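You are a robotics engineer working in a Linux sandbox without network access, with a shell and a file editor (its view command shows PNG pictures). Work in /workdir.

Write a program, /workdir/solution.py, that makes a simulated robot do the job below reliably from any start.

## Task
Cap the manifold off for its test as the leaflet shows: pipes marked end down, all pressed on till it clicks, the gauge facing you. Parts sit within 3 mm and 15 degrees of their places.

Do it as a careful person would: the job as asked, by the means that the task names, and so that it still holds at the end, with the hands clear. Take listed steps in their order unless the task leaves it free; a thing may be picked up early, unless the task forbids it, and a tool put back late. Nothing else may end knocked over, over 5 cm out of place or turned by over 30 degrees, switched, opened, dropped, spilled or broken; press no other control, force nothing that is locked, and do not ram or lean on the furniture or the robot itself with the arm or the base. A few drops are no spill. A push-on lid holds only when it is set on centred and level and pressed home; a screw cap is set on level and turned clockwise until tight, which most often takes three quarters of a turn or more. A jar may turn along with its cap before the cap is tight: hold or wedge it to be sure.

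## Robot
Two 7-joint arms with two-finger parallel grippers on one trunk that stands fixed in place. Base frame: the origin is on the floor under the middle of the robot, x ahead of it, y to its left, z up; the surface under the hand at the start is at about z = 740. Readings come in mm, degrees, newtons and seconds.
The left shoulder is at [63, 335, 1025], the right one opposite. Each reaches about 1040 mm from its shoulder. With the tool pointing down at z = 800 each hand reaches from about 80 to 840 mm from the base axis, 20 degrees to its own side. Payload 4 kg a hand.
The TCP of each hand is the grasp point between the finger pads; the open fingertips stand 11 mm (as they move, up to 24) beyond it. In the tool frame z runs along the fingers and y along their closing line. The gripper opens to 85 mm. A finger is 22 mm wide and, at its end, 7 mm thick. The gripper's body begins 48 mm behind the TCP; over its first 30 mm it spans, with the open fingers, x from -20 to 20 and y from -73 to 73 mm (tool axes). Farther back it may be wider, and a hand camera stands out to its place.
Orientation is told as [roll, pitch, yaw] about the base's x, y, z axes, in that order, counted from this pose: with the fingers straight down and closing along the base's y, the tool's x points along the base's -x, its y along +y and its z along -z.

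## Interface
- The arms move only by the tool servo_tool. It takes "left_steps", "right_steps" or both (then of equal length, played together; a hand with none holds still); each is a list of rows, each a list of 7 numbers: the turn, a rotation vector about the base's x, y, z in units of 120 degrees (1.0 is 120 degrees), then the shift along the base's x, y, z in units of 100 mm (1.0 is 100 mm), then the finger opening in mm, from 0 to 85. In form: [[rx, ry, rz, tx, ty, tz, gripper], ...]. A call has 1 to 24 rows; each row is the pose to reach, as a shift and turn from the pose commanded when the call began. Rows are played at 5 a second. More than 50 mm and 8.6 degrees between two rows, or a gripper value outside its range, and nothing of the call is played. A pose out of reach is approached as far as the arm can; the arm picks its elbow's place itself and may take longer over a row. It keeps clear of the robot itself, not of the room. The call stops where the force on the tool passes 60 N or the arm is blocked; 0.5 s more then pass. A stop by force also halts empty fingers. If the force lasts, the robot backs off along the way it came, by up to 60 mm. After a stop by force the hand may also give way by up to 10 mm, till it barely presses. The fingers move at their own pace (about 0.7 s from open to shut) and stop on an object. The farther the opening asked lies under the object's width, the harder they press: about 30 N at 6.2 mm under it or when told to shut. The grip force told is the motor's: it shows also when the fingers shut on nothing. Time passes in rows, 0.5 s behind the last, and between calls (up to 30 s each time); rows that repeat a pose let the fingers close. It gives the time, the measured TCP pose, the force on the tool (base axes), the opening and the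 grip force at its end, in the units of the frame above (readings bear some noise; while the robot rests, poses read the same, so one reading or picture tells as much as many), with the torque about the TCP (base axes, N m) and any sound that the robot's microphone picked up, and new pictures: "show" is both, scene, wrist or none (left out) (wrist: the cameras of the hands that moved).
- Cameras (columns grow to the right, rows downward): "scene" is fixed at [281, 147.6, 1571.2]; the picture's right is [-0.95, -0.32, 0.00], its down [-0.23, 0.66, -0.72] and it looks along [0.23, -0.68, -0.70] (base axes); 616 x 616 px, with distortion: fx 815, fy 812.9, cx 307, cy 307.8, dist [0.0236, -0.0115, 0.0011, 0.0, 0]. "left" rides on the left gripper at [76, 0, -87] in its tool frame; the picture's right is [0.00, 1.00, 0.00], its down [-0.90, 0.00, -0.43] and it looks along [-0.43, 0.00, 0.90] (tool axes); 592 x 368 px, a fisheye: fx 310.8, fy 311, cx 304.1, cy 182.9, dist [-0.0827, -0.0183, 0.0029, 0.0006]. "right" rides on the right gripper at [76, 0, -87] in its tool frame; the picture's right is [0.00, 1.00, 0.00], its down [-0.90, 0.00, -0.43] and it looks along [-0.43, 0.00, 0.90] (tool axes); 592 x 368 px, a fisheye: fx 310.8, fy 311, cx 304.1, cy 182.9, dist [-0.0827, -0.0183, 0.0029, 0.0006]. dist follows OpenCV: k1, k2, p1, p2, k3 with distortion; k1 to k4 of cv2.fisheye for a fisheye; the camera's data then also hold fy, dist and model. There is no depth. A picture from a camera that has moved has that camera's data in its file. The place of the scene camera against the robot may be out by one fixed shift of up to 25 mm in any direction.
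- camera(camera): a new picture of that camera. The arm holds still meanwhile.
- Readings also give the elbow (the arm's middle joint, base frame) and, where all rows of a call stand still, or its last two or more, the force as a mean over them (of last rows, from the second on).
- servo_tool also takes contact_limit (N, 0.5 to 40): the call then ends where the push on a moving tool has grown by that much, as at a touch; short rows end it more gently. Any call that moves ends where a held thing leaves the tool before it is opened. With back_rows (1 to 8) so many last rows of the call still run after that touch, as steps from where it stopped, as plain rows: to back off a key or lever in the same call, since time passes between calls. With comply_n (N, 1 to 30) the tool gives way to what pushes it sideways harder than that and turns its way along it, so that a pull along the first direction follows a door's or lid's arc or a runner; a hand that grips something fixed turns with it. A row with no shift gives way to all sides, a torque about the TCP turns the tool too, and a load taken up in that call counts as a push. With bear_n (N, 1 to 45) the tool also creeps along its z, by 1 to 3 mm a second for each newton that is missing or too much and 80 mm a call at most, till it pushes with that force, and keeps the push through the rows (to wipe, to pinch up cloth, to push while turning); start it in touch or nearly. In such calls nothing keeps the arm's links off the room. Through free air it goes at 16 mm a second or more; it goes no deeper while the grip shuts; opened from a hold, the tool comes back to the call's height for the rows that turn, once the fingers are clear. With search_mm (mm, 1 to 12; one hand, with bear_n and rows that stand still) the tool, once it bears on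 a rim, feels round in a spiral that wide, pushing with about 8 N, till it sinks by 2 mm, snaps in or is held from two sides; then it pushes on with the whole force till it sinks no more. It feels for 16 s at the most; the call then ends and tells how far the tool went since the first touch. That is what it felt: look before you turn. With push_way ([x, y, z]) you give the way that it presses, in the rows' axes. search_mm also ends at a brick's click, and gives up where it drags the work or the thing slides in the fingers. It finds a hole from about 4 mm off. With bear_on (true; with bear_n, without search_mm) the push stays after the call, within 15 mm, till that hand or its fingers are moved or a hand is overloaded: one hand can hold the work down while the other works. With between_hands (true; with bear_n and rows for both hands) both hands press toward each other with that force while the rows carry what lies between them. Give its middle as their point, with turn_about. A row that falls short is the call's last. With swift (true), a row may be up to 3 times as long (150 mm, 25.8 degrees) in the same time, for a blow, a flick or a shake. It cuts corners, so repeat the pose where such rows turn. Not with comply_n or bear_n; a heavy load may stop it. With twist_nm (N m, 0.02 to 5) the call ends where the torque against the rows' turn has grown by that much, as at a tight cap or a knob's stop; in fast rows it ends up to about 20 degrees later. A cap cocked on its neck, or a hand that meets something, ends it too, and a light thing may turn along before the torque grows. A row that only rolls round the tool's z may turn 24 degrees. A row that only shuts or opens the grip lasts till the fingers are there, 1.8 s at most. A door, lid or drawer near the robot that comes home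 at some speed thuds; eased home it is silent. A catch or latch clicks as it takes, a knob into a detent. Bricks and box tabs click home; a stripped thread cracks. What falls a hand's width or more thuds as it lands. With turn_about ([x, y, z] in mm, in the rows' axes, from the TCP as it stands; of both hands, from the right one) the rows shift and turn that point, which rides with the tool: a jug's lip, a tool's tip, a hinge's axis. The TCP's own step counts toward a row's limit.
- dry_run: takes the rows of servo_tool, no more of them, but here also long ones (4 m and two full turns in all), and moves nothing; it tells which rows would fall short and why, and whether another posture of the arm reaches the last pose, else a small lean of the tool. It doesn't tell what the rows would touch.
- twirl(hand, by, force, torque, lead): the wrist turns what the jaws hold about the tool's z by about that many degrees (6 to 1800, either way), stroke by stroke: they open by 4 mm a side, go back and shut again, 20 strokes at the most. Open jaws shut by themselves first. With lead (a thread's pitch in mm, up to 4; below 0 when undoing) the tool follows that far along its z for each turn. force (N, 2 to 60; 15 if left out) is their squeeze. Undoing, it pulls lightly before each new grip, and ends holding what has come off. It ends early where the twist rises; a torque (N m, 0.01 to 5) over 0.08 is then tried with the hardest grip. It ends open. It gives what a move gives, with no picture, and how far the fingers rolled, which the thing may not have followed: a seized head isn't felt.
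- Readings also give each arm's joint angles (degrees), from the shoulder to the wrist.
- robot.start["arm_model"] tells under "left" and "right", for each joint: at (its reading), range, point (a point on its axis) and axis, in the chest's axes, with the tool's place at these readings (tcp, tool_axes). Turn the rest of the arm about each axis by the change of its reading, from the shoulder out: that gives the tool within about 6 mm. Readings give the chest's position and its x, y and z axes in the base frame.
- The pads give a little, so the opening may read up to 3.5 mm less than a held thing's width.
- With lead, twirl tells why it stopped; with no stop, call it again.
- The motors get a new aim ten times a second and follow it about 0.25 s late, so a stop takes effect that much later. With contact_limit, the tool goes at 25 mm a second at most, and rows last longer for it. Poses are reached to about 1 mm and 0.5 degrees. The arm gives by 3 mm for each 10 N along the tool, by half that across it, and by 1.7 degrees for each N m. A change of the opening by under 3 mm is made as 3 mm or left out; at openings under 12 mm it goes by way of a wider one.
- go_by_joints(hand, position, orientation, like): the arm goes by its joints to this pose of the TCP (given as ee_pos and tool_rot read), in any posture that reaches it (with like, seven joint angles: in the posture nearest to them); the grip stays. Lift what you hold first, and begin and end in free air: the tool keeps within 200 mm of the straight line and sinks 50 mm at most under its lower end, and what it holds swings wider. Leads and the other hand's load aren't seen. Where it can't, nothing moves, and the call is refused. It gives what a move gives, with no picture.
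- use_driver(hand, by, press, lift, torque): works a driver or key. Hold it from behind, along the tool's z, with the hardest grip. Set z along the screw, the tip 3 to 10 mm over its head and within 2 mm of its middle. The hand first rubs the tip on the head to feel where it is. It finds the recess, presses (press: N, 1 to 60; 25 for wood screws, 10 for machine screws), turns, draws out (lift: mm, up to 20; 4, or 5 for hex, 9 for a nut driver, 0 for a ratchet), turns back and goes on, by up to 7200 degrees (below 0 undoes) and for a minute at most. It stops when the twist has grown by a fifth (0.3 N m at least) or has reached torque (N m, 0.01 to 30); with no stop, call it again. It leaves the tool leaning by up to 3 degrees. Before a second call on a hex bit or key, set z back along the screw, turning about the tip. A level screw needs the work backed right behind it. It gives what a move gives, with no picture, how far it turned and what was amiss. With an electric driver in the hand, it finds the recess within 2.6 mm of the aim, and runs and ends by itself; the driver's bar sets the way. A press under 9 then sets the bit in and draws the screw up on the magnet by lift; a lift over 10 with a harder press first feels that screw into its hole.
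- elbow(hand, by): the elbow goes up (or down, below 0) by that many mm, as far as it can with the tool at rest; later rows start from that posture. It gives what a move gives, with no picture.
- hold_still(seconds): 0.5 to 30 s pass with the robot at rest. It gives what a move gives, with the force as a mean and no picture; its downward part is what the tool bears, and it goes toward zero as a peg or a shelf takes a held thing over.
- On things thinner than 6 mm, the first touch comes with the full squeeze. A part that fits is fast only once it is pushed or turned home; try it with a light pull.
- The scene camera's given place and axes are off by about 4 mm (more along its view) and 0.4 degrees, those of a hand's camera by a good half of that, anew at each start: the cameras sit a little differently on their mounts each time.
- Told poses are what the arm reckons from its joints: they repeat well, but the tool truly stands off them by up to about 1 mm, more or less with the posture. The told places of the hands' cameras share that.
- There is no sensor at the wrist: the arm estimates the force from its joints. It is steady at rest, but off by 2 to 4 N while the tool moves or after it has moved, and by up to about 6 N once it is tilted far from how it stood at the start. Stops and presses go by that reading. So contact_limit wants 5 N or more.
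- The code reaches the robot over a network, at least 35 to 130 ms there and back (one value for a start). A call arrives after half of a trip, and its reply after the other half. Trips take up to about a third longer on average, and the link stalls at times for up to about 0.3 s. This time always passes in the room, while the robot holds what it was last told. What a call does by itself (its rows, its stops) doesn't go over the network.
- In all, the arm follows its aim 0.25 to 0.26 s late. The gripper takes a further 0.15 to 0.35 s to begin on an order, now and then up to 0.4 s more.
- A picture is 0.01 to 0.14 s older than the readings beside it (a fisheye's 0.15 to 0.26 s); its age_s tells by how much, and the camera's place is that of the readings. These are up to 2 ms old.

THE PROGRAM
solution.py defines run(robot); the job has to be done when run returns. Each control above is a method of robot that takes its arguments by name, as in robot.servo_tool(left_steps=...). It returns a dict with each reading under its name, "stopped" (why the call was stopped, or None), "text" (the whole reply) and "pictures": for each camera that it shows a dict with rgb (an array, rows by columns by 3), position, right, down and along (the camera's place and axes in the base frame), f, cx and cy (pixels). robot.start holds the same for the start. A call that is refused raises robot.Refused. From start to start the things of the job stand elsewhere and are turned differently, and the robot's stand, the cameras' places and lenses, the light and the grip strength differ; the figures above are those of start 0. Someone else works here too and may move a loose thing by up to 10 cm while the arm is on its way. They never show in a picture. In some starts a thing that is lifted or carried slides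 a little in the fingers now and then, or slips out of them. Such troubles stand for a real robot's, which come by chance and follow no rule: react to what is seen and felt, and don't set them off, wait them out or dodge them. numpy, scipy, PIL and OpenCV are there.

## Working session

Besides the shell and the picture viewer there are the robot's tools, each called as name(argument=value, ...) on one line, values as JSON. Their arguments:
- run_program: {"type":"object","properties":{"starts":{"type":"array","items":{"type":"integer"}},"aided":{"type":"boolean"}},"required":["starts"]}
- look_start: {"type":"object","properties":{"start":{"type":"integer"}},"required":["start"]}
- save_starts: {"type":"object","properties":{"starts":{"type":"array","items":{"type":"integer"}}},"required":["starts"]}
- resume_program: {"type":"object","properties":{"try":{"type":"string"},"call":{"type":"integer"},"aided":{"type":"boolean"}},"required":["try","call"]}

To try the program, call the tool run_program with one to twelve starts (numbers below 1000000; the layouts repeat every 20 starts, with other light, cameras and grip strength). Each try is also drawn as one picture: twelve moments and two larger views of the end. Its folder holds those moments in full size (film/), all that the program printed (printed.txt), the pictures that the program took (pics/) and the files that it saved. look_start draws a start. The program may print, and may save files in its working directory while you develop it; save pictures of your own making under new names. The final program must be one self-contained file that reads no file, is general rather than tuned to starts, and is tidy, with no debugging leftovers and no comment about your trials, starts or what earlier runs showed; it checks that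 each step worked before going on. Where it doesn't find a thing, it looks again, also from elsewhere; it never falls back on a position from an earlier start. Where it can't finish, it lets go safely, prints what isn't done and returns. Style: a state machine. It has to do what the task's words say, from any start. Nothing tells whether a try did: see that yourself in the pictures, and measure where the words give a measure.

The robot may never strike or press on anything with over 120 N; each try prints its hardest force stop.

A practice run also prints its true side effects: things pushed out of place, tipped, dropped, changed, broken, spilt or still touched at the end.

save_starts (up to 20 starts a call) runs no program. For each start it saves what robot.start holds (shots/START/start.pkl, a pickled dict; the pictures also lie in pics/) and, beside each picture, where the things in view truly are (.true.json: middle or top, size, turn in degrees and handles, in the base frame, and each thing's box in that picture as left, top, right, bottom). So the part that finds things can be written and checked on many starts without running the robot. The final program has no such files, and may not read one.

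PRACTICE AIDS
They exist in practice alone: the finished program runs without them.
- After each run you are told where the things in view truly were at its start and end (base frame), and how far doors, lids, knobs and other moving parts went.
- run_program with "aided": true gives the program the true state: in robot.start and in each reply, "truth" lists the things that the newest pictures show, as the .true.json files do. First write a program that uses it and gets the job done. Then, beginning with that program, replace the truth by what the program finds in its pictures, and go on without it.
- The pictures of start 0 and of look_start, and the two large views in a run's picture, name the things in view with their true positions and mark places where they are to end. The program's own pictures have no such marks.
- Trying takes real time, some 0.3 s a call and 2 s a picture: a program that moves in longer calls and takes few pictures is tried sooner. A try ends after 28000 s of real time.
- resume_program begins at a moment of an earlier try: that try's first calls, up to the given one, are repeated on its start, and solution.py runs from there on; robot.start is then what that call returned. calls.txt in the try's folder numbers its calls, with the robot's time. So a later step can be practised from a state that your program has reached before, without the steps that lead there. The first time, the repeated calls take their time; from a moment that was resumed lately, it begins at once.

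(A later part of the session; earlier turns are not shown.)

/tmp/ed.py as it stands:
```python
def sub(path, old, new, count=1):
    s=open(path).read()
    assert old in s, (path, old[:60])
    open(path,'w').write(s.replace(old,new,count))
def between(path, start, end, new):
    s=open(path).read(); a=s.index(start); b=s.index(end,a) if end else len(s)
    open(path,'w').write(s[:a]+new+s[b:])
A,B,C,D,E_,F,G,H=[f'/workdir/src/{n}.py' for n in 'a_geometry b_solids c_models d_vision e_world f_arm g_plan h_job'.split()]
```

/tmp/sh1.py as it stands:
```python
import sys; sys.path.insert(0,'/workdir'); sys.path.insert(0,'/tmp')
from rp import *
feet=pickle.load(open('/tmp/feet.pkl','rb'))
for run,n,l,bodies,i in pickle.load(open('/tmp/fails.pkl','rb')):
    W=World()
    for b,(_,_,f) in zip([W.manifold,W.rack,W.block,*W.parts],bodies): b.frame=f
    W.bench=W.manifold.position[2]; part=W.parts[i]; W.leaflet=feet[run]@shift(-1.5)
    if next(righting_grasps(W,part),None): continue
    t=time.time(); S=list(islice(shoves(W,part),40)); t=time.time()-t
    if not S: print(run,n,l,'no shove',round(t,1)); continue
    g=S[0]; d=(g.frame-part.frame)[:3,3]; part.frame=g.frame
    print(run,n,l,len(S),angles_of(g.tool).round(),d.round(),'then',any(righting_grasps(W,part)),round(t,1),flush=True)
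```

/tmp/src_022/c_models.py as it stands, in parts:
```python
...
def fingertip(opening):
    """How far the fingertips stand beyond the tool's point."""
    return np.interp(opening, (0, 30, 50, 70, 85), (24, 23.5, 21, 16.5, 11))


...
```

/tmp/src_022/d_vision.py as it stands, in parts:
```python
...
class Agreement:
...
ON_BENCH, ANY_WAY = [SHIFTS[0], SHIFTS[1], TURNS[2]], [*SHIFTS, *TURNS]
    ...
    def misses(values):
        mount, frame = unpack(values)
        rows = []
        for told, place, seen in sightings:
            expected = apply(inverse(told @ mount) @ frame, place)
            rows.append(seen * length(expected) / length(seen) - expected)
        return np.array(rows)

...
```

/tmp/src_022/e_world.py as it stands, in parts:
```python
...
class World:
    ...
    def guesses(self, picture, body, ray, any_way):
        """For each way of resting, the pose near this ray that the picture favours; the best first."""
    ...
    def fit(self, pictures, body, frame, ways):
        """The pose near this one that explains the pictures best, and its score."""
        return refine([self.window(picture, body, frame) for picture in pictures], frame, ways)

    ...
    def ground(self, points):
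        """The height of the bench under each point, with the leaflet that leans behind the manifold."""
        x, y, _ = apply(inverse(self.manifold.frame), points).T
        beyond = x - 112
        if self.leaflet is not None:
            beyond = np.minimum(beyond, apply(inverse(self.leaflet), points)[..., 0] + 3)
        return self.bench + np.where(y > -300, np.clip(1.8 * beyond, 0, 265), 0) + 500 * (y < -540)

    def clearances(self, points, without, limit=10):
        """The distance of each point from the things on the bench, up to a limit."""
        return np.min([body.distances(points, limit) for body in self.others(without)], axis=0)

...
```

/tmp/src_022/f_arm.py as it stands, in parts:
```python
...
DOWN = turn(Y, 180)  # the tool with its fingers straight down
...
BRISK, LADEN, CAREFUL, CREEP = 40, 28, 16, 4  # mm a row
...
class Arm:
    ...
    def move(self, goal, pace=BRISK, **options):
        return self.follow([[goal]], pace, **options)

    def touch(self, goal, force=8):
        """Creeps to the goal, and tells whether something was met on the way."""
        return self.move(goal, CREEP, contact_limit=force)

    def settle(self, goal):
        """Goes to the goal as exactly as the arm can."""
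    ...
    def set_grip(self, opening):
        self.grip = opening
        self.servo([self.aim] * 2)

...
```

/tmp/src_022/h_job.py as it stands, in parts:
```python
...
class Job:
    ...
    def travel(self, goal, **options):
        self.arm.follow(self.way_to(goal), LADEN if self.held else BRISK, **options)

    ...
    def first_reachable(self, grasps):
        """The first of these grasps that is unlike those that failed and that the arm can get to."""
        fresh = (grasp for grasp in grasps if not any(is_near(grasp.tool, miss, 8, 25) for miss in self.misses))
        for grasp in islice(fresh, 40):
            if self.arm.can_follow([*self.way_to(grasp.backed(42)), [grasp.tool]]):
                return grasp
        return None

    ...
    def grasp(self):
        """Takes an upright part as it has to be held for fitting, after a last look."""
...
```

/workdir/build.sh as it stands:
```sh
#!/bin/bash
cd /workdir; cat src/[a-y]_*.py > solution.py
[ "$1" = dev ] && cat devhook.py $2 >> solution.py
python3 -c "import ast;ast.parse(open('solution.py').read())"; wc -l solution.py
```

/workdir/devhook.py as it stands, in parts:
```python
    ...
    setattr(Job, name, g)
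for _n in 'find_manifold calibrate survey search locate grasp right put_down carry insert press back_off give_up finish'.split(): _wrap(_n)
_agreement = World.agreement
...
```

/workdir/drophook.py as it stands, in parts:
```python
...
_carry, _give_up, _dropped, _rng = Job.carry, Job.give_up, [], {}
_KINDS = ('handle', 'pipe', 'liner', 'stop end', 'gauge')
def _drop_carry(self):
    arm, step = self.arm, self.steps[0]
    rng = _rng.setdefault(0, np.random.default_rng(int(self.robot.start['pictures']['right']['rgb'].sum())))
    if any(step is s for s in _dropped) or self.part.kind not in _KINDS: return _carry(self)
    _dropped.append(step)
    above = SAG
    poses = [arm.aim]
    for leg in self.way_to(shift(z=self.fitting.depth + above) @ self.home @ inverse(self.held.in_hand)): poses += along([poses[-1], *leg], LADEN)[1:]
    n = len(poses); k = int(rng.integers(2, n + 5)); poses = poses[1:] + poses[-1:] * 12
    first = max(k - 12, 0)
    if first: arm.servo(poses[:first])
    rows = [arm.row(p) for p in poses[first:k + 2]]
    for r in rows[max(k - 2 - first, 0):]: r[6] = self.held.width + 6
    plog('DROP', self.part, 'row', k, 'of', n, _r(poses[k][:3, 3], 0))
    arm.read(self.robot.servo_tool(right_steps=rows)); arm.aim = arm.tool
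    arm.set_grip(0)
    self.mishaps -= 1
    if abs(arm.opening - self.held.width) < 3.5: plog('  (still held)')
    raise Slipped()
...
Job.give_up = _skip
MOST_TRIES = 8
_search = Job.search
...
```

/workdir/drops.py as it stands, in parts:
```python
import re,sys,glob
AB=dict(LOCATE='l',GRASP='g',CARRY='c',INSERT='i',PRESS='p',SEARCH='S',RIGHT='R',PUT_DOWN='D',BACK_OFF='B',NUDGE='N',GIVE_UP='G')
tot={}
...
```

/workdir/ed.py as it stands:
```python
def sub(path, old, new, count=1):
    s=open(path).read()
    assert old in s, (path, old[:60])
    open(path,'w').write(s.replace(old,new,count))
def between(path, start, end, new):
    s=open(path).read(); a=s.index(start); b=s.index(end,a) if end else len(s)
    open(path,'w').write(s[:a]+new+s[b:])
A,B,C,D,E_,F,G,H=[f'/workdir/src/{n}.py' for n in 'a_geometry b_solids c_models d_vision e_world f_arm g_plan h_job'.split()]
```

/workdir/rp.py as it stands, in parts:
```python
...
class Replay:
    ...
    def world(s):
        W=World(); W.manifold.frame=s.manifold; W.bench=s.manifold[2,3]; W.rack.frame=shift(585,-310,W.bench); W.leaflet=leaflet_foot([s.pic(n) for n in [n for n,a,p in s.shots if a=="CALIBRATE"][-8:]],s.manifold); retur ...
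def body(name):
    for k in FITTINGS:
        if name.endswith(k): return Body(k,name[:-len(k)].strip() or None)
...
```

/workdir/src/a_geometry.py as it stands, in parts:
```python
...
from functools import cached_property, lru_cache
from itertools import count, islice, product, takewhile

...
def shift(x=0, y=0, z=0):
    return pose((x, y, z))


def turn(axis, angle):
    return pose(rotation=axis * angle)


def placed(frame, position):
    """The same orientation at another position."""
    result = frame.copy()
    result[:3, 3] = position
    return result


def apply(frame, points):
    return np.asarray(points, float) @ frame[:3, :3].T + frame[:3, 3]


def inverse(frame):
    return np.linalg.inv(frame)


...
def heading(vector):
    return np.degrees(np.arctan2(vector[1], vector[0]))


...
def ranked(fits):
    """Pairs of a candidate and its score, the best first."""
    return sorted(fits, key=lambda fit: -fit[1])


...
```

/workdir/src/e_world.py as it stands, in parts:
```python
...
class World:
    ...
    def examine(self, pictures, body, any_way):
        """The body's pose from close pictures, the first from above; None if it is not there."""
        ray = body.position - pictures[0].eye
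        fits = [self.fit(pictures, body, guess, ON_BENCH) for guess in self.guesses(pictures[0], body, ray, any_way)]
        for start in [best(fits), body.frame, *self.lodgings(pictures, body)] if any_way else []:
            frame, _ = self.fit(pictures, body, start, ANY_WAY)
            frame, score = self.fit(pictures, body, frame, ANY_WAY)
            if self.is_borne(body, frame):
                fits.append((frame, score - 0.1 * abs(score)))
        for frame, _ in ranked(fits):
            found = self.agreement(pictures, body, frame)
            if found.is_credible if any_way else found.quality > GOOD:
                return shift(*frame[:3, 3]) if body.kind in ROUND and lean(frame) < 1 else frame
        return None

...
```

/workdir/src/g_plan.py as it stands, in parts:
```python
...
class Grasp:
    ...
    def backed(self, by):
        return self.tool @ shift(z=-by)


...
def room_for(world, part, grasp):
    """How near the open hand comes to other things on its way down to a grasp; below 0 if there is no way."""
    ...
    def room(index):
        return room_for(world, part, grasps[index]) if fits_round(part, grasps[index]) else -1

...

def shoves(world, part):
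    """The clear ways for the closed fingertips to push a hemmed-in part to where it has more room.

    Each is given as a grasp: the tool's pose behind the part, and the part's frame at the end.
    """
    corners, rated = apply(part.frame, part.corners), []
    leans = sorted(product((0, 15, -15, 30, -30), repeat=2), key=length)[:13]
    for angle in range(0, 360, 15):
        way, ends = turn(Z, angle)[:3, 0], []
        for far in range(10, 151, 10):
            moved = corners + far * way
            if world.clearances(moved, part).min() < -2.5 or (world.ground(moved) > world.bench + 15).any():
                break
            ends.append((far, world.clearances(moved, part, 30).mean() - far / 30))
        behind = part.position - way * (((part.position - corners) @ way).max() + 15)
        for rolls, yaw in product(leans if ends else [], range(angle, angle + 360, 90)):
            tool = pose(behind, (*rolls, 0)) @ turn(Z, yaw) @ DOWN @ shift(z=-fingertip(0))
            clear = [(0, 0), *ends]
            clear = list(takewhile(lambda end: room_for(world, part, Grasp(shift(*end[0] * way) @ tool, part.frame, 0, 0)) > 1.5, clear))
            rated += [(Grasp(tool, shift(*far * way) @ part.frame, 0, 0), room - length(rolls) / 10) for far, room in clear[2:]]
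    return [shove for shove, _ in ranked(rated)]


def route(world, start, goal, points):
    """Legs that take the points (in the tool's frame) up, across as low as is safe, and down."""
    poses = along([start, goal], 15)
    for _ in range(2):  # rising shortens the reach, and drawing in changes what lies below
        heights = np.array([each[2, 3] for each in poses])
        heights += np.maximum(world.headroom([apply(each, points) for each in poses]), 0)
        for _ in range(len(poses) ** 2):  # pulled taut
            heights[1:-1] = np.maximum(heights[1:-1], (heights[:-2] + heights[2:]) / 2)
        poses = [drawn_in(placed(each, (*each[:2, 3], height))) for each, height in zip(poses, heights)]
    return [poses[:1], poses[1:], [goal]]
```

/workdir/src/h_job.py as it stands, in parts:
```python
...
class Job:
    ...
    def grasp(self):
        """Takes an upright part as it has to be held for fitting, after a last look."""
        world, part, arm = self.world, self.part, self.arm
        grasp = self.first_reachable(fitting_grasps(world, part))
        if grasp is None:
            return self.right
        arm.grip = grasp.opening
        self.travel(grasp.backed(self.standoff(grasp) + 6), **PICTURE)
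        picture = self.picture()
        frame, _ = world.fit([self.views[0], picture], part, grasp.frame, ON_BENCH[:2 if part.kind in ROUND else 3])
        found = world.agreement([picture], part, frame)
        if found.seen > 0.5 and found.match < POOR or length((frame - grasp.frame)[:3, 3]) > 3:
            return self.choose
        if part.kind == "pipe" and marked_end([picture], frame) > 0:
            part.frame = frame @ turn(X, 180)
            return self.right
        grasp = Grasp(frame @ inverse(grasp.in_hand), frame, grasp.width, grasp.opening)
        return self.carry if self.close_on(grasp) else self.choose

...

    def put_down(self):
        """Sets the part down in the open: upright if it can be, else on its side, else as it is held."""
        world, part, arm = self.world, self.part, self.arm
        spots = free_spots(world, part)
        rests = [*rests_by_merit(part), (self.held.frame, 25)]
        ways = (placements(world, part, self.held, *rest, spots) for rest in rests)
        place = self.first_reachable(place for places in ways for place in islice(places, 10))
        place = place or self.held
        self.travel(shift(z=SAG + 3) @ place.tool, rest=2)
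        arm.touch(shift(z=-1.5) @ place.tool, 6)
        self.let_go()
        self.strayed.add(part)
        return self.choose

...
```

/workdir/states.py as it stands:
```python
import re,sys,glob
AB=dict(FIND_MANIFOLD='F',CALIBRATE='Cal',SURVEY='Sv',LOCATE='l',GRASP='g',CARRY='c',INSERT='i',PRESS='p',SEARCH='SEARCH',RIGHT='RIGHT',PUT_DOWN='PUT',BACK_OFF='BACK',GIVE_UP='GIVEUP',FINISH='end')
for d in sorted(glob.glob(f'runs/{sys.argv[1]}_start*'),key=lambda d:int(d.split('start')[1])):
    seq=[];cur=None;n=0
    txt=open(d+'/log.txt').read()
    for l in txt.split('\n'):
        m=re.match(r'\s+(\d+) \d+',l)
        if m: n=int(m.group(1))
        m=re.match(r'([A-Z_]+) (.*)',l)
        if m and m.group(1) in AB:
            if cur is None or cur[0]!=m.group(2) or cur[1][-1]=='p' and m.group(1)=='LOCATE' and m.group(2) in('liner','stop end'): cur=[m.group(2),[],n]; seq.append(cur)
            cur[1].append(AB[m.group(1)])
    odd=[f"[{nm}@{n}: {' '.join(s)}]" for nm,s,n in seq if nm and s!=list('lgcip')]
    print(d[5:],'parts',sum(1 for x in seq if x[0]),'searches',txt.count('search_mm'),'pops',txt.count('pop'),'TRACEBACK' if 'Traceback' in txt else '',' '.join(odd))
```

```bash
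cd /workdir; python3 - <<'E'
import re,glob,collections,numpy as np
S=collections.defaultdict(list)
for d in glob.glob('runs/018_*')+glob.glob('runs/02[12]_*'):
    cur=None; pics=0
    for l in open(d+'/log.txt'):
        m=re.match(r'([A-Z_]+) (.*)',l)
        if m: cur=m.groups(); pics=0
        pics+='show=wrist' in l
        m=re.match(r'  agree (\w+) \[(.*?)\]',l)
        if m and pics==1:
            s,a,b=map(float,m[2].split(',')); S[m[1],cur[1]].append((round(a-b,2),s,d[5:]))
for k in sorted(S):
    v=sorted(S[k]); print(k,len(v),'q',[x[0] for x in v[:5]],'median',v[len(v)//2][0],'seen',sorted(x[1] for x in v)[:4])
E
cat reg.py par.sh
```

```text
('examine', 'blue handle') 35 q [0.0, 0.95, 0.95, 0.96, 0.96] median 0.97 seen [1.0, 1.0, 1.0, 1.0]
('examine', 'blue pipe') 34 q [0.7, 0.71, 0.73, 0.74, 0.76] median 0.83 seen [1.0, 1.0, 1.0, 1.0]
('examine', 'gauge') 33 q [0.88, 0.91, 0.91, 0.93, 0.95] median 0.97 seen [1.0, 1.0, 1.0, 1.0]
('examine', 'green handle') 35 q [0.84, 0.91, 0.93, 0.93, 0.93] median 0.95 seen [0.04, 1.0, 1.0, 1.0]
('examine', 'green pipe') 34 q [0.74, 0.77, 0.77, 0.77, 0.77] median 0.82 seen [1.0, 1.0, 1.0, 1.0]
('examine', 'liner') 143 q [0.08, 0.22, 0.5, 0.55, 0.65] median 0.82 seen [0.64, 1.0, 1.0, 1.0]
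('examine', 'red handle') 37 q [0.0, 0.0, 0.95, 0.96, 0.96] median 0.97 seen [0.46, 0.54, 1.0, 1.0]
('examine', 'red pipe') 34 q [0.68, 0.78, 0.78, 0.78, 0.78] median 0.81 seen [1.0, 1.0, 1.0, 1.0]
('examine', 'stop end') 132 q [0.93, 0.94, 0.94, 0.94, 0.94] median 0.96 seen [1.0, 1.0, 1.0, 1.0]
('examine', 'yellow handle') 34 q [0.94, 0.95, 0.96, 0.96, 0.96] median 0.97 seen [1.0, 1.0, 1.0, 1.0]
('examine', 'yellow pipe') 34 q [0.24, 0.83, 0.86, 0.87, 0.87] median 0.94 seen [1.0, 1.0, 1.0, 1.0]
('grasp', 'blue handle') 35 q [0.0, 0.89, 0.9, 0.9, 0.9] median 0.92 seen [1.0, 1.0, 1.0, 1.0]
('grasp', 'blue pipe') 36 q [0.85, 0.87, 0.87, 0.88, 0.88] median 0.9 seen [1.0, 1.0, 1.0, 1.0]
('grasp', 'gauge') 33 q [0.88, 0.88, 0.88, 0.92, 0.92] median 0.95 seen [0.99, 0.99, 0.99, 0.99]
('grasp', 'green handle') 35 q [0.0, 0.86, 0.88, 0.88, 0.89] median 0.92 seen [1.0, 1.0, 1.0, 1.0]
('grasp', 'green pipe') 34 q [0.84, 0.86, 0.86, 0.87, 0.87] median 0.9 seen [1.0, 1.0, 1.0, 1.0]
('grasp', 'liner') 135 q [0.71, 0.72, 0.72, 0.74, 0.74] median 0.78 seen [1.0, 1.0, 1.0, 1.0]
('grasp', 'red handle') 38 q [0.0, 0.0, 0.0, 0.93, 0.93] median 0.95 seen [1.0, 1.0, 1.0, 1.0]
('grasp', 'red pipe') 34 q [0.77, 0.81, 0.81, 0.81, 0.82] median 0.85 seen [1.0, 1.0, 1.0, 1.0]
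('grasp', 'stop end') 135 q [0.81, 0.82, 0.83, 0.83, 0.85] median 0.92 seen [0.95, 0.95, 0.99, 0.99]
('grasp', 'yellow handle') 34 q [0.75, 0.76, 0.79, 0.79, 0.84] median 0.9 seen [1.0, 1.0, 1.0, 1.0]
('grasp', 'yellow pipe') 34 q [0.81, 0.84, 0.86, 0.87, 0.88] median 0.92 seen [1.0, 1.0, 1.0, 1.0]
# regression of survey + nominal locates on recorded runs
from rp import *
NAME={'white pipe liner':'liner','push-fit stop end':'stop end'}
def layout(s):
    out={}
    for c in ('scene','right','left'):
        for t in json.load(open(f'shots/{s%20}/pics/000_{c}.true.json'))['things']:
            n=NAME.get(t['name'],t['name'].replace(' valve','').replace(' tail',''))
            if 'centre' in t and any(k in n for k in('handle','pipe','liner','stop end')): out[(n,*t['centre'])]=np.array(t['centre'])
    out[('gauge',)]=np.array([585,-765,788.])
    for x in (507,559,611,663): out[('liner',x,-334.,757.)]=np.array([x,-334,757.])
    for c,x in zip(('green','red','blue','yellow'),(507,559,611,663)): out[(c+' pipe',x,-286.,789.)]=np.array([x,-286,789.])
    return [(k[0],v) for k,v in out.items()]
def err(T,b): return min([length(b.position-c) for n,c in T if n==str(b)],default=-1)
if __name__=='__main__':
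  for run in sys.argv[2:]:
    R=Replay(run); W=R.world(); W.rack.frame=None; T=layout(int(run.split('start')[1])); t=time.time()
    P=[R.pic(n) for n,s,p in R.shots if s=='SURVEY']; Q=[]
    Ps=P; W.find(Ps,[W.rack]); W.find(Ps,W.parts)
    bad=[(str(b),None if b.frame is None else b.position.round().tolist()) for b in W.parts if b.frame is None or err(T,b)>4]
    msg=f'{run} views {len(Ps)} t {time.time()-t:.0f} rack {W.rack.position.round()} bad {bad}'
    if sys.argv[1]=='all':
        steps=leaflet_steps(); worst=(9,''); we=(0,'')
        for (n,s,p),nx in zip(R.shots,R.shots[1:]+[(0,'','')]):
            if s in('SEARCH',): break
            if s!='LOCATE': continue
            if not steps or p!=steps[0].name: continue
            if nx[1]=='LOCATE':
                msg+=f' | {p} relocated'; step=steps.pop(0); b=[b for b in W.loose() if str(b)==p][0]
                if 'handle' not in p: break
                b.frame=W.manifold.frame@shift(*step.place[:2],FITTINGS[b.kind].home); W.seated.append(b); continue
            pic_=R.pic(n); aim=pic_.point_at(pic_.ray((pic_.centre[0],60)),760); step=steps.pop(0)
            cands=[b for b in W.loose() if str(b)==p and b.frame is not None]
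            if not cands: msg+=f' | {p} unknown'; break
            b=min(cands,key=lambda b:length((b.position-pic_.eye)[:2]-(24,0)))
            f=W.examine([pic_],b,False)
            if f is None: msg+=f' | {n} {p} NONE'; break
            b.frame=f; q=W.agreement([pic_],b,f).quality; worst=min(worst,(round(q,2),p)); we=max(we,(round(err(T,b),1),p))
            was={id(o):o.frame for o in W.loose()}; W.forget_moved(pic_); W.find([pic_],W.loose())
            ch=[(str(o),None if o.frame is None else round(err(T,o))) for o in W.loose() if o.frame is not was[id(o)]]
            if ch: msg+=f' | {n} {ch}'
            b.frame=W.manifold.frame@shift(*step.place[:2],FITTINGS[b.kind].home); W.seated.append(b)
        msg+=f' | n {17-len(steps)} q {worst} err {we}'
    print(re.sub(r"np.float64|\.0\b|'",'',msg),flush=True)
#!/bin/bash
# par.sh "cmd prefix" run... : splits the runs over two processes
cmd=$1; shift; a=(); b=(); i=0; for r in "$@"; do r=$(basename $r); if ((i++ % 2)); then a+=($r); else b+=($r); fi; done
export OMP_NUM_THREADS=1 OPENBLAS_NUM_THREADS=1
timeout 570 $cmd "${a[@]}" > /tmp/pa.txt 2>&1 & timeout 570 $cmd "${b[@]}" > /tmp/pb.txt 2>&1; wait; sort /tmp/pa.txt /tmp/pb.txt
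```

```bash
cd /workdir; python3 - <<'E'
from ed import *
between(G,'def shoves','def route(world','''def shoves(world, part):
    """The clear ways for the closed fingertips to push a hemmed-in part to where it has more room.

    Each is given as a grasp: the tool's pose behind the part, and the part's frame at the end.
    """
    corners, rated = apply(part.frame, part.corners), []
    for bearing, far in product(range(0, 360, 15), (30, 50, 80, 120)):
        path = np.outer(range(0, far + 1, 10), turn(Z, bearing)[:3, 0])
        swept = np.vstack([corners + step for step in path])
        if world.clearances(swept, part).min() > -2.5 and world.ground(swept).max() < world.bench + 15:
            rated.append((path, world.clearances(corners + path[-1], part, 30).mean() - far / 30))
    for path, _ in ranked(rated):
        middle = placed(turn(Z, heading(path[-1])), part.position)
        behind = middle @ shift(apply(inverse(middle), corners)[:, 0].min() - 15)
        for roll, yaw, aside in product((0, 15, -15, 30, -30), range(0, 360, 90), (0, 4, -4)):
            tool = behind @ shift(y=aside) @ turn(X, roll) @ turn(Z, yaw) @ DOWN @ shift(z=-fingertip(0))
            if all(room_for(world, part, Grasp(shift(*step) @ tool, part.frame, 0, 0)) > 1.5 for step in path):
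                yield Grasp(tool, shift(*path[-1]) @ part.frame, 0, 0)


''')
sub(A,'count, islice, product, takewhile','count, islice, product')
sub(H,'''        if grasp is None:
            self.steps[0].tries += 3
            return self.choose
        self.arm.grip = grasp.opening''','''        if grasp is None:
            return self.shove
        self.arm.grip = grasp.opening''')
sub(H,'''    def put_down(self):''','''    def shove(self):
        """Pushes a part gently along, if it lies where the fingers can't get round it."""
        arm, part = self.arm, self.part
        shove = self.first_reachable(shoves(self.world, part))
        if shove is None:
            self.steps[0].tries += 3
            return self.choose
        arm.set_grip(0)
        self.travel(shove.backed(42))
        arm.settle(shove.backed(42))
        if arm.touch(shove.tool) or arm.touch(shift(*(shove.frame - part.frame)[:3, 3]) @ shove.tool):
            self.misses.append(shove.tool)
        part.frame = shift(*(arm.tool - shove.tool)[:2, 3]) @ part.frame
        arm.move(arm.aim @ shift(z=-42), CAREFUL)
        return self.choose

    def put_down(self):''')
sub(E_,'''        fits = [self.fit(pictures, body, guess, ON_BENCH) for guess in self.guesses(pictures[0], body, ray, any_way)]
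''','''        guesses = self.guesses(pictures[0], body, ray, any_way) + ([] if any_way else [body.frame])
        fits = [self.fit(pictures, body, guess, ON_BENCH) for guess in guesses]
''')
E
sed -i "s/grasp right put_down carry/grasp right shove put_down carry/" devhook.py; sed -i "s/RIGHT='RIGHT'/RIGHT='RIGHT',SHOVE='SHOVE'/" states.py; sed -i "s/NUDGE='N'/SHOVE='V'/" drops.py
sed -i 's/list(islice(shoves(W,part),40))/list(islice(shoves(W,part),1))/' /tmp/sh1.py; python3 -W ignore /tmp/sh1.py
```

```text
019_start102 731 FAILED liner [605.0, -489.0, 796.0] no shove 4.6
019_start102 882 FAILED stop end [623.0, -571.0, 759.0] no shove 8.0
019_start106 621 FAILED liner [693.0, -629.0, 744.0] no shove 1.4
019_start106 728 FAILED liner [679.0, -511.0, 746.0] no shove 4.3
019_start106 766 FAILED liner [629.0, -366.0, 747.0] 1 [ 0. -0.  0.] [80.  0.  0.] then True 0.9
019_start106 817 FAILED stop end [612.0, -564.0, 760.0] no shove 7.2
019_start112 356 FAILED red pipe [570.0, -362.0, 748.0] 1 [  0.   0. 180.] [-80.   0.   0.] then True 0.5
019_start112 391 FAILED liner [640.0, -628.0, 753.0] no shove 21.7
019_start112 469 FAILED liner [731.0, -417.0, 744.0] 1 [ 0. -0. 90.] [ 0. 30.  0.] then False 0.3
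```

```bash
cd /workdir; python3 - <<'E'
from ed import *
sub('drophook.py',"_KINDS = ('handle', 'pipe'","_KINDS = ('pipe'")
sub('drophook.py',"k = int(rng.integers(2, n + 5));","k = int(rng.integers(3, 7) if self.part.kind in ('pipe', 'liner') and rng.random() < 0.55 else rng.integers(5, n));")
sub('drophook.py',"MOST_TRIES = 8","MOST_TRIES = 11")
E
./build.sh; python3 lint.py; cp solution.py /tmp/final_candidate_023.py; ./build.sh dev drophook.py
```

```text
1656 solution.py
[]
1765 solution.py
```

run_program(starts=[124,126,127,129,132,136], aided=true)

```text
start 124: the program ran to its end; ended at 2653 s after 1214 calls; force stops 0; side effects: none; picture: runs/023_start124/film.png
truly, at the start (base frame, mm): white pipe liner middle [507.0, -334.0, 757.0], turned 90.0 degrees; white pipe liner middle [559.0, -334.0, 757.0], turned 90.0 degrees; white pipe liner middle [611.0, -334.0, 757.0], turned 90.0 degrees; white pipe liner middle [663.0, -334.0, 757.0], turned 90.0 degrees; red valve handle middle [491.0, -720.0, 750.0], turned -97.0 degrees; red pipe tail middle [559.0, -286.0, 789.0], turned 90.0 degrees; push-fit stop end middle [417.0, -483.0, 754.0], turned 67.0 degrees; yellow valve handle middle [440.0, -618.0, 750.0], turned -118.0 degrees; yellow pipe tail middle [663.0, -286.0, 789.0], turned 90.0 degrees; push-fit stop end middle [414.0, -540.0, 754.0], turned 79.0 degrees; green valve handle middle [581.0, -837.0, 750.0], turned -56.0 degrees; green pipe tail middle [507.0, -286.0, 789.0], turned 90.0 degrees; push-fit stop end middle [507.0, -430.0, 754.0], turned 102.0 degrees; blue valve handle middle [474.0, -532.0, 750.0], turned -50.0 degrees; blue pipe tail middle [611.0, -286.0, 789.0], turned 90.0 degrees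; push-fit stop end middle [483.0, -479.0, 754.0], turned 87.0 degrees
truly, at the end (base frame, mm): white pipe liner middle [633.0, -488.0, 871.0], turned 92.0 degrees; white pipe liner middle [686.0, -511.0, 747.0], turned -47.0 degrees; white pipe liner middle [652.0, -373.0, 749.0], turned 74.0 degrees; red valve handle middle [583.0, -488.0, 812.0], turned -90.0 degrees; red pipe tail middle [633.0, -488.0, 839.0], turned 90.0 degrees; push-fit stop end middle [417.0, -483.0, 754.0], turned 67.0 degrees; yellow valve handle middle [583.0, -543.0, 812.0], turned -90.0 degrees; yellow pipe tail middle [633.0, -543.0, 839.0], turned -98.0 degrees; push-fit stop end middle [414.0, -540.0, 754.0], turned 79.0 degrees; green valve handle middle [583.0, -598.0, 812.0], turned -90.0 degrees; green pipe tail middle [633.0, -598.0, 839.0], turned 51.0 degrees; push-fit stop end middle [637.0, -572.0, 760.0], turned 91.0 degrees; blue valve handle middle [583.0, -653.0, 812.0], turned -90.0 degrees; blue pipe tail middle [633.0, -653.0, 839.0], turned 55.0 degrees; push-fit stop end middle [617.0, -632.0, 760.0], turned 17.0 degrees; pressure gauge middle [585.0, -765.0, 788.0], turned -90.0 degrees
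carry: The part has left the fingers. 
carry: The part has left the fingers. 
carry: The part has left the fingers. 
carry: The part has left the fingers. 
carry: The part has left the fingers. 
carry: The part has left the fingers. 
carry: The part has left the fingers. 
carry: The part has left the fingers. 
carry: The part has left the fingers. 
carry: The part has left the fingers. 
ey] for key in options if key != "show"}):
       ~~~~~~~~~~^^^^^^^^^^^^^^^^^^^^^^^^^^^^^^^^^^^^^^^^^^^^^^^^^^^^^^^^^^^^^^^^^^^^^^^
  File "solution.py", line 975, in servo
    self.read(self.robot.servo_tool(right_steps=[self.row(each) for each in poses], **options))
              ~~~~~~~~~~~~~~~~~~~~~^^^^^^^^^^^^^^^^^^^^^^^^^^^^^^^^^^^^^^^^^^^^^^^^^^^^^^^^^^^
  File "solution.py", line 1669, in call
    if _time.time() - _T0 > _LIMIT or s.n > _CALLS: raise KeyboardInterrupt('guard')
                                                    ^^^^^^^^^^^^^^^^^^^^^^^^^^^^^^^^
KeyboardInterrupt: guard

start 126: the program ran to its end; ended at 2614 s after 1264 calls; force stops 0; side effects: none; picture: runs/023_start126/film.png
truly, at the start (base frame, mm): white pipe liner middle [507.0, -334.0, 757.0], turned 90.0 degrees; white pipe liner middle [559.0, -334.0, 757.0], turned 90.0 degrees; white pipe liner middle [611.0, -334.0, 757.0], turned 90.0 degrees; white pipe liner middle [663.0, -334.0, 757.0], turned 90.0 degrees; red valve handle middle [409.0, -649.0, 750.0], turned -92.0 degrees; red pipe tail middle [559.0, -286.0, 789.0], turned 90.0 degrees; push-fit stop end middle [426.0, -392.0, 754.0], turned 98.0 degrees; yellow valve handle middle [436.0, -564.0, 750.0], turned -114.0 degrees; yellow pipe tail middle [663.0, -286.0, 789.0], turned 90.0 degrees; push-fit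 stop end middle [460.0, -451.0, 754.0], turned 91.0 degrees; green valve handle middle [438.0, -709.0, 750.0], turned -96.0 degrees; green pipe tail middle [507.0, -286.0, 789.0], turned 90.0 degrees; push-fit stop end middle [434.0, -506.0, 754.0], turned 88.0 degrees; blue valve handle middle [488.0, -603.0, 750.0], turned -89.0 degrees; blue pipe tail middle [611.0, -286.0, 789.0], turned 90.0 degrees; push-fit stop end middle [522.0, -529.0, 754.0], turned 90.0 degrees
truly, at the end (base frame, mm): white pipe liner middle [633.0, -488.0, 871.0], turned 177.0 degrees; white pipe liner middle [608.0, -527.0, 757.0], turned -59.0 degrees; white pipe liner middle [609.0, -452.0, 753.0], turned 28.0 degrees; red valve handle middle [583.0, -488.0, 812.0], turned -90.0 degrees; red pipe tail middle [633.0, -488.0, 839.0], turned 42.0 degrees; push-fit stop end middle [633.0, -488.0, 874.0], turned 96.0 degrees; yellow valve handle middle [583.0, -543.0, 812.0], turned -90.0 degrees; yellow pipe tail middle [633.0, -543.0, 839.0], turned 180.0 degrees; push-fit stop end middle [633.0, -543.0, 874.0], turned 139.0 degrees; green valve handle middle [583.0, -598.0, 812.0], turned -90.0 degrees; green pipe tail middle [633.0, -598.0, 839.0], turned 178.0 degrees; push-fit stop end middle [633.0, -598.0, 874.0], turned 180.0 degrees; blue valve handle middle [583.0, -653.0, 812.0], turned -90.0 degrees; blue pipe tail middle [633.0, -653.0, 839.0], turned -120.0 degrees; push-fit stop end middle [633.0, -653.0, 874.0], turned 76.0 degrees; pressure gauge middle [611.0, -587.0, 822.0], turned 22.0 degrees
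carry: The part has left the fingers. 
carry: The part has left the fingers. 
carry: The part has left the fingers. 
carry: The part has left the fingers. 
carry: The part has left the fingers. 
carry: The part has left the fingers. 
carry: The part has left the fingers. 
carry: The part has left the fingers. 
carry: The part has left the fingers. 
carry: The part has left the fingers. 
carry: The part has left the fingers. 
carry: The part has left the fingers. 
carry: The part has left the fingers. 
tion.py", line 1339, in pictures_from
    if self.arm.can_follow(legs):
       ~~~~~~~~~~~~~~~~~~~^^^^^^
  File "solution.py", line 1030, in can_follow
    return "fall short" not in self.robot.dry_run(right_steps=[self.row(each) for each in poses[1:]])["text"]
                               ~~~~~~~~~~~~~~~~~~^^^^^^^^^^^^^^^^^^^^^^^^^^^^^^^^^^^^^^^^^^^^^^^^^^^^
  File "solution.py", line 1669, in call
    if _time.time() - _T0 > _LIMIT or s.n > _CALLS: raise KeyboardInterrupt('guard')
                                                    ^^^^^^^^^^^^^^^^^^^^^^^^^^^^^^^^
KeyboardInterrupt: guard

start 127: the program ran to its end; ended at 2776 s after 1307 calls; force stops 0; side effects: mf stop yellow on the floor; mf gauge is still touched; picture: runs/023_start127/film.png
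truly, at the start (base frame, mm): white pipe liner middle [507.0, -334.0, 757.0], turned 90.0 degrees; white pipe liner middle [559.0, -334.0, 757.0], turned 90.0 degrees; white pipe liner middle [611.0, -334.0, 757.0], turned 90.0 degrees; white pipe liner middle [663.0, -334.0, 757.0], turned 90.0 degrees; red valve handle middle [419.0, -703.0, 750.0], turned -136.0 degrees; red pipe tail middle [559.0, -286.0, 789.0], turned 90.0 degrees; push-fit stop end middle [487.0, -406.0, 754.0], turned 127.0 degrees; yellow valve handle middle [435.0, -559.0, 750.0], turned -71.0 degrees; yellow pipe tail middle [663.0, -286.0, 789.0], turned 90.0 degrees; push-fit stop end middle [435.0, -471.0, 754.0], turned 85.0 degrees; green valve handle middle [571.0, -829.0, 750.0], turned -107.0 degrees; green pipe tail middle [507.0, -286.0, 789.0], turned 90.0 degrees; push-fit stop end middle [490.0, -509.0, 754.0], turned 70.0 degrees; blue valve handle middle [492.0, -646.0, 750.0], turned -72.0 degrees; blue pipe tail middle [611.0, -286.0, 789.0], turned 90.0 degrees; push-fit stop end middle [493.0, -563.0, 754.0], turned 72.0 degrees
truly, at the end (base frame, mm): white pipe liner middle [633.0, -543.0, 871.0], turned -104.0 degrees; white pipe liner middle [633.0, -653.0, 871.0], turned 38.0 degrees; white pipe liner middle [633.0, -598.0, 871.0], turned 90.0 degrees; white pipe liner middle [823.0, -456.0, 747.0], turned 73.0 degrees; red valve handle middle [583.0, -488.0, 812.0], turned -90.0 degrees; red pipe tail middle [633.0, -488.0, 839.0], turned 122.0 degrees; push-fit stop end middle [633.0, -488.0, 874.0], turned -167.0 degrees; yellow valve handle middle [583.0, -543.0, 812.0], turned -90.0 degrees; yellow pipe tail middle [633.0, -543.0, 839.0], turned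 90.0 degrees; push-fit stop end middle [286.0, 239.0, 13.0], turned -174.0 degrees; green valve handle middle [583.0, -598.0, 812.0], turned 90.0 degrees; green pipe tail middle [633.0, -598.0, 839.0], turned -90.0 degrees; push-fit stop end middle [633.0, -653.0, 873.0], turned 63.0 degrees; blue valve handle middle [583.0, -653.0, 812.0], turned -90.0 degrees; blue pipe tail middle [633.0, -653.0, 839.0], turned -120.0 degrees; push-fit stop end middle [633.0, -598.0, 873.0], turned -63.0 degrees
carry: The part has left the fingers. 
carry: The part has left the fingers. 
carry: The part has left the fingers. 
carry: The part has left the fingers. 
carry: The part has left the fingers. 
carry: The part has left the fingers. 
carry: The part has left the fingers. 
carry: The part has left the fingers. 
right: The arm has met something, or has not got where it was sent. the pose was not reached
right: The arm has met something, or has not got where it was sent. the pose was not reached
back_off: The part has left the fingers. 
right: The arm has met something, or has not got where it was sent. the pose was not reached
back_off: The part has left the fingers. 
right: The arm has met something, or has not got where it was sent. the pose was not reached
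right: The arm has met something, or has not got where it was sent. the pose was not reached
right: The arm has met something, or has not got where it was sent. the pose was not reached
back_off: The part has left the fingers. 
right: The arm has met something, or has not got where it was sent. the pose was not reached
right: The arm has met something, or has not got where it was sent. the pose was not reached
carry: The part has left the fingers. 
carry: The part has left the fingers. 
carry: The part has left the fingers. 
carry: The part has left the fingers. 
carry: The part has left the fingers. 
1019, in bear
    self.servo([self.aim] * rows, bear_n=force, **options)
    ~~~~~~~~~~^^^^^^^^^^^^^^^^^^^^^^^^^^^^^^^^^^^^^^^^^^^^
  File "solution.py", line 975, in servo
    self.read(self.robot.servo_tool(right_steps=[self.row(each) for each in poses], **options))
              ~~~~~~~~~~~~~~~~~~~~~^^^^^^^^^^^^^^^^^^^^^^^^^^^^^^^^^^^^^^^^^^^^^^^^^^^^^^^^^^^
  File "solution.py", line 1669, in call
    if _time.time() - _T0 > _LIMIT or s.n > _CALLS: raise KeyboardInterrupt('guard')
                                                    ^^^^^^^^^^^^^^^^^^^^^^^^^^^^^^^^
KeyboardInterrupt: guard

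start 129: the program ran to its end; ended at 2725 s after 1239 calls; force stops 0; side effects: none; picture: runs/023_start129/film.png
truly, at the start (base frame, mm): white pipe liner middle [507.0, -334.0, 757.0], turned 90.0 degrees; white pipe liner middle [559.0, -334.0, 757.0], turned 90.0 degrees; white pipe liner middle [611.0, -334.0, 757.0], turned 90.0 degrees; white pipe liner middle [663.0, -334.0, 757.0], turned 90.0 degrees; red valve handle middle [464.0, -713.0, 750.0], turned -129.0 degrees; red pipe tail middle [559.0, -286.0, 789.0], turned 90.0 degrees; push-fit stop end middle [514.0, -394.0, 754.0], turned 108.0 degrees; yellow valve handle middle [505.0, -617.0, 750.0], turned -111.0 degrees; yellow pipe tail middle [663.0, -286.0, 789.0], turned 90.0 degrees; push-fit stop end middle [468.0, -424.0, 754.0], turned 90.0 degrees; green valve handle middle [424.0, -649.0, 750.0], turned -118.0 degrees; green pipe tail middle [507.0, -286.0, 789.0], turned 90.0 degrees; push-fit stop end middle [472.0, -497.0, 754.0], turned 83.0 degrees; blue valve handle middle [497.0, -662.0, 750.0], turned -84.0 degrees; blue pipe tail middle [611.0, -286.0, 789.0], turned 90.0 degrees; push-fit stop end middle [477.0, -549.0, 754.0], turned 116.0 degrees
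truly, at the end (base frame, mm): white pipe liner middle [698.0, -417.0, 747.0], turned 25.0 degrees; white pipe liner middle [629.0, -613.0, 753.0], turned -100.0 degrees; white pipe liner middle [633.0, -653.0, 871.0], turned 65.0 degrees; white pipe liner middle [632.0, -488.0, 871.0], turned 66.0 degrees; red valve handle middle [583.0, -488.0, 812.0], turned -90.0 degrees; red pipe tail middle [633.0, -488.0, 839.0], turned 91.0 degrees; push-fit stop end middle [514.0, -394.0, 754.0], turned 108.0 degrees; yellow valve handle middle [583.0, -543.0, 812.0], turned -91.0 degrees; yellow pipe tail middle [633.0, -543.0, 839.0], turned 90.0 degrees; push-fit stop end middle [468.0, -424.0, 754.0], turned 90.0 degrees; green valve handle middle [583.0, -598.0, 812.0], turned -90.0 degrees; green pipe tail middle [633.0, -598.0, 839.0], turned -158.0 degrees; push-fit stop end middle [645.0, -573.0, 760.0], turned 150.0 degrees; blue valve handle middle [583.0, -653.0, 812.0], turned -90.0 degrees; blue pipe tail middle [633.0, -653.0, 839.0], turned -66.0 degrees; push-fit stop end middle [-166.0, -933.0, 13.0], turned 29.0 degrees
carry: The part has left the fingers. 
carry: The part has left the fingers. 
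carry: The part has left the fingers. 
carry: The part has left the fingers. 
back_off: The part has left the fingers. 
carry: The part has left the fingers. 
carry: The part has left the fingers. 
carry: The part has left the fingers. 
carry: The part has left the fingers. 
carry: The part has left the fingers. 
carry: The part has left the fingers. 
tion.py", line 1339, in pictures_from
    if self.arm.can_follow(legs):
       ~~~~~~~~~~~~~~~~~~~^^^^^^
  File "solution.py", line 1030, in can_follow
    return "fall short" not in self.robot.dry_run(right_steps=[self.row(each) for each in poses[1:]])["text"]
                               ~~~~~~~~~~~~~~~~~~^^^^^^^^^^^^^^^^^^^^^^^^^^^^^^^^^^^^^^^^^^^^^^^^^^^^
  File "solution.py", line 1669, in call
    if _time.time() - _T0 > _LIMIT or s.n > _CALLS: raise KeyboardInterrupt('guard')
                                                    ^^^^^^^^^^^^^^^^^^^^^^^^^^^^^^^^
KeyboardInterrupt: guard

start 132: the program ran to its end; ended at 2702 s after 1252 calls; force stops 0; side effects: none; picture: runs/023_start132/film.png
truly, at the start (base frame, mm): white pipe liner middle [507.0, -334.0, 757.0], turned 90.0 degrees; white pipe liner middle [559.0, -334.0, 757.0], turned 93.0 degrees; white pipe liner middle [611.0, -334.0, 757.0], turned 90.0 degrees; white pipe liner middle [663.0, -334.0, 757.0], turned 90.0 degrees; red valve handle middle [407.0, -647.0, 750.0], turned -109.0 degrees; red pipe tail middle [559.0, -286.0, 789.0], turned 90.0 degrees; push-fit stop end middle [429.0, -502.0, 754.0], turned 59.0 degrees; yellow valve handle middle [453.0, -603.0, 750.0], turned -94.0 degrees; yellow pipe tail middle [663.0, -286.0, 789.0], turned 90.0 degrees; push-fit stop end middle [515.0, -400.0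, 754.0], turned 100.0 degrees; green valve handle middle [475.0, -803.0, 750.0], turned -65.0 degrees; green pipe tail middle [507.0, -286.0, 789.0], turned 90.0 degrees; push-fit stop end middle [505.0, -471.0, 754.0], turned 110.0 degrees; blue valve handle middle [425.0, -562.0, 750.0], turned -78.0 degrees; blue pipe tail middle [611.0, -286.0, 789.0], turned 90.0 degrees; push-fit stop end middle [507.0, -546.0, 754.0], turned 65.0 degrees
truly, at the end (base frame, mm): white pipe liner middle [689.0, -527.0, 751.0], turned 152.0 degrees; white pipe liner middle [633.0, -598.0, 871.0], turned -37.0 degrees; white pipe liner middle [652.0, -499.0, 752.0], turned -171.0 degrees; white pipe liner middle [633.0, -488.0, 871.0], turned 30.0 degrees; red valve handle middle [583.0, -488.0, 812.0], turned -90.0 degrees; red pipe tail middle [633.0, -488.0, 839.0], turned -39.0 degrees; push-fit stop end middle [429.0, -502.0, 754.0], turned 59.0 degrees; yellow valve handle middle [583.0, -543.0, 812.0], turned -90.0 degrees; yellow pipe tail middle [633.0, -543.0, 839.0], turned 84.0 degrees; push-fit stop end middle [513.0, -400.0, 754.0], turned 99.0 degrees; green valve handle middle [583.0, -598.0, 812.0], turned -90.0 degrees; green pipe tail middle [633.0, -598.0, 839.0], turned 179.0 degrees; push-fit stop end middle [505.0, -471.0, 754.0], turned 110.0 degrees; blue valve handle middle [583.0, -653.0, 812.0], turned -90.0 degrees; blue pipe tail middle [633.0, -653.0, 839.0], turned 90.0 degrees; push-fit stop end middle [457.0, -603.0, 754.0], turned -147.0 degrees
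carry: The part has left the fingers. 
carry: The part has left the fingers. 
put_down: The part has left the fingers. 
carry: The part has left the fingers. 
carry: The part has left the fingers. 
carry: The part has left the fingers. 
carry: The part has left the fingers. 
carry: The part has left the fingers. 
carry: The part has left the fingers. 
carry: The part has left the fingers. 
tion.py", line 1339, in pictures_from
    if self.arm.can_follow(legs):
       ~~~~~~~~~~~~~~~~~~~^^^^^^
  File "solution.py", line 1030, in can_follow
    return "fall short" not in self.robot.dry_run(right_steps=[self.row(each) for each in poses[1:]])["text"]
                               ~~~~~~~~~~~~~~~~~~^^^^^^^^^^^^^^^^^^^^^^^^^^^^^^^^^^^^^^^^^^^^^^^^^^^^
  File "solution.py", line 1669, in call
    if _time.time() - _T0 > _LIMIT or s.n > _CALLS: raise KeyboardInterrupt('guard')
                                                    ^^^^^^^^^^^^^^^^^^^^^^^^^^^^^^^^
KeyboardInterrupt: guard

start 136: the program ran to its end; ended at 2678 s after 1228 calls; force stops 0; side effects: none; picture: runs/023_start136/film.png
truly, at the start (base frame, mm): white pipe liner middle [507.0, -334.0, 757.0], turned 90.0 degrees; white pipe liner middle [559.0, -334.0, 757.0], turned 90.0 degrees; white pipe liner middle [611.0, -334.0, 757.0], turned 90.0 degrees; white pipe liner middle [663.0, -334.0, 757.0], turned 90.0 degrees; red valve handle middle [441.0, -715.0, 750.0], turned -105.0 degrees; red pipe tail middle [559.0, -286.0, 789.0], turned 90.0 degrees; push-fit stop end middle [495.0, -384.0, 754.0], turned 82.0 degrees; yellow valve handle middle [480.0, -578.0, 750.0], turned -114.0 degrees; yellow pipe tail middle [663.0, -286.0, 789.0], turned 90.0 degrees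; push-fit stop end middle [421.0, -556.0, 754.0], turned 85.0 degrees; green valve handle middle [564.0, -833.0, 750.0], turned -113.0 degrees; green pipe tail middle [507.0, -286.0, 789.0], turned 90.0 degrees; push-fit stop end middle [436.0, -493.0, 754.0], turned 61.0 degrees; blue valve handle middle [505.0, -731.0, 750.0], turned -61.0 degrees; blue pipe tail middle [611.0, -286.0, 789.0], turned 90.0 degrees; push-fit stop end middle [494.0, -529.0, 754.0], turned 93.0 degrees
truly, at the end (base frame, mm): white pipe liner middle [507.0, -334.0, 757.0], turned 90.0 degrees; white pipe liner middle [633.0, -653.0, 871.0], turned -138.0 degrees; white pipe liner middle [610.0, -469.0, 753.0], turned 119.0 degrees; white pipe liner middle [634.0, -488.0, 753.0], turned -55.0 degrees; red valve handle middle [583.0, -488.0, 812.0], turned -90.0 degrees; red pipe tail middle [633.0, -488.0, 839.0], turned 150.0 degrees; push-fit stop end middle [495.0, -384.0, 754.0], turned 82.0 degrees; yellow valve handle middle [583.0, -543.0, 812.0], turned -90.0 degrees; yellow pipe tail middle [540.0, -362.0, 748.0], turned -90.0 degrees; push-fit stop end middle [633.0, -488.0, 874.0], turned 102.0 degrees; green valve handle middle [583.0, -598.0, 812.0], turned 90.0 degrees; green pipe tail middle [633.0, -598.0, 839.0], turned 144.0 degrees; push-fit stop end middle [633.0, -600.0, 896.0], turned 112.0 degrees; blue valve handle middle [583.0, -653.0, 812.0], turned -90.0 degrees; blue pipe tail middle [633.0, -653.0, 839.0], turned 91.0 degrees; push-fit stop end middle [633.0, -653.0, 874.0], turned 77.0 degrees
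carry: The part has left the fingers. 
carry: The part has left the fingers. 
carry: The part has left the fingers. 
carry: The part has left the fingers. 
carry: The part has left the fingers. 
carry: The part has left the fingers. 
carry: The part has left the fingers. 
carry: The part has left the fingers. 
carry: The part has left the fingers. 
carry: The part has left the fingers. 
carry: The part has left the fingers. 
tion.py", line 1339, in pictures_from
    if self.arm.can_follow(legs):
       ~~~~~~~~~~~~~~~~~~~^^^^^^
  File "solution.py", line 1030, in can_follow
    return "fall short" not in self.robot.dry_run(right_steps=[self.row(each) for each in poses[1:]])["text"]
                               ~~~~~~~~~~~~~~~~~~^^^^^^^^^^^^^^^^^^^^^^^^^^^^^^^^^^^^^^^^^^^^^^^^^^^^
  File "solution.py", line 1669, in call
    if _time.time() - _T0 > _LIMIT or s.n > _CALLS: raise KeyboardInterrupt('guard')
                                                    ^^^^^^^^^^^^^^^^^^^^^^^^^^^^^^^^
KeyboardInterrupt: guard
```

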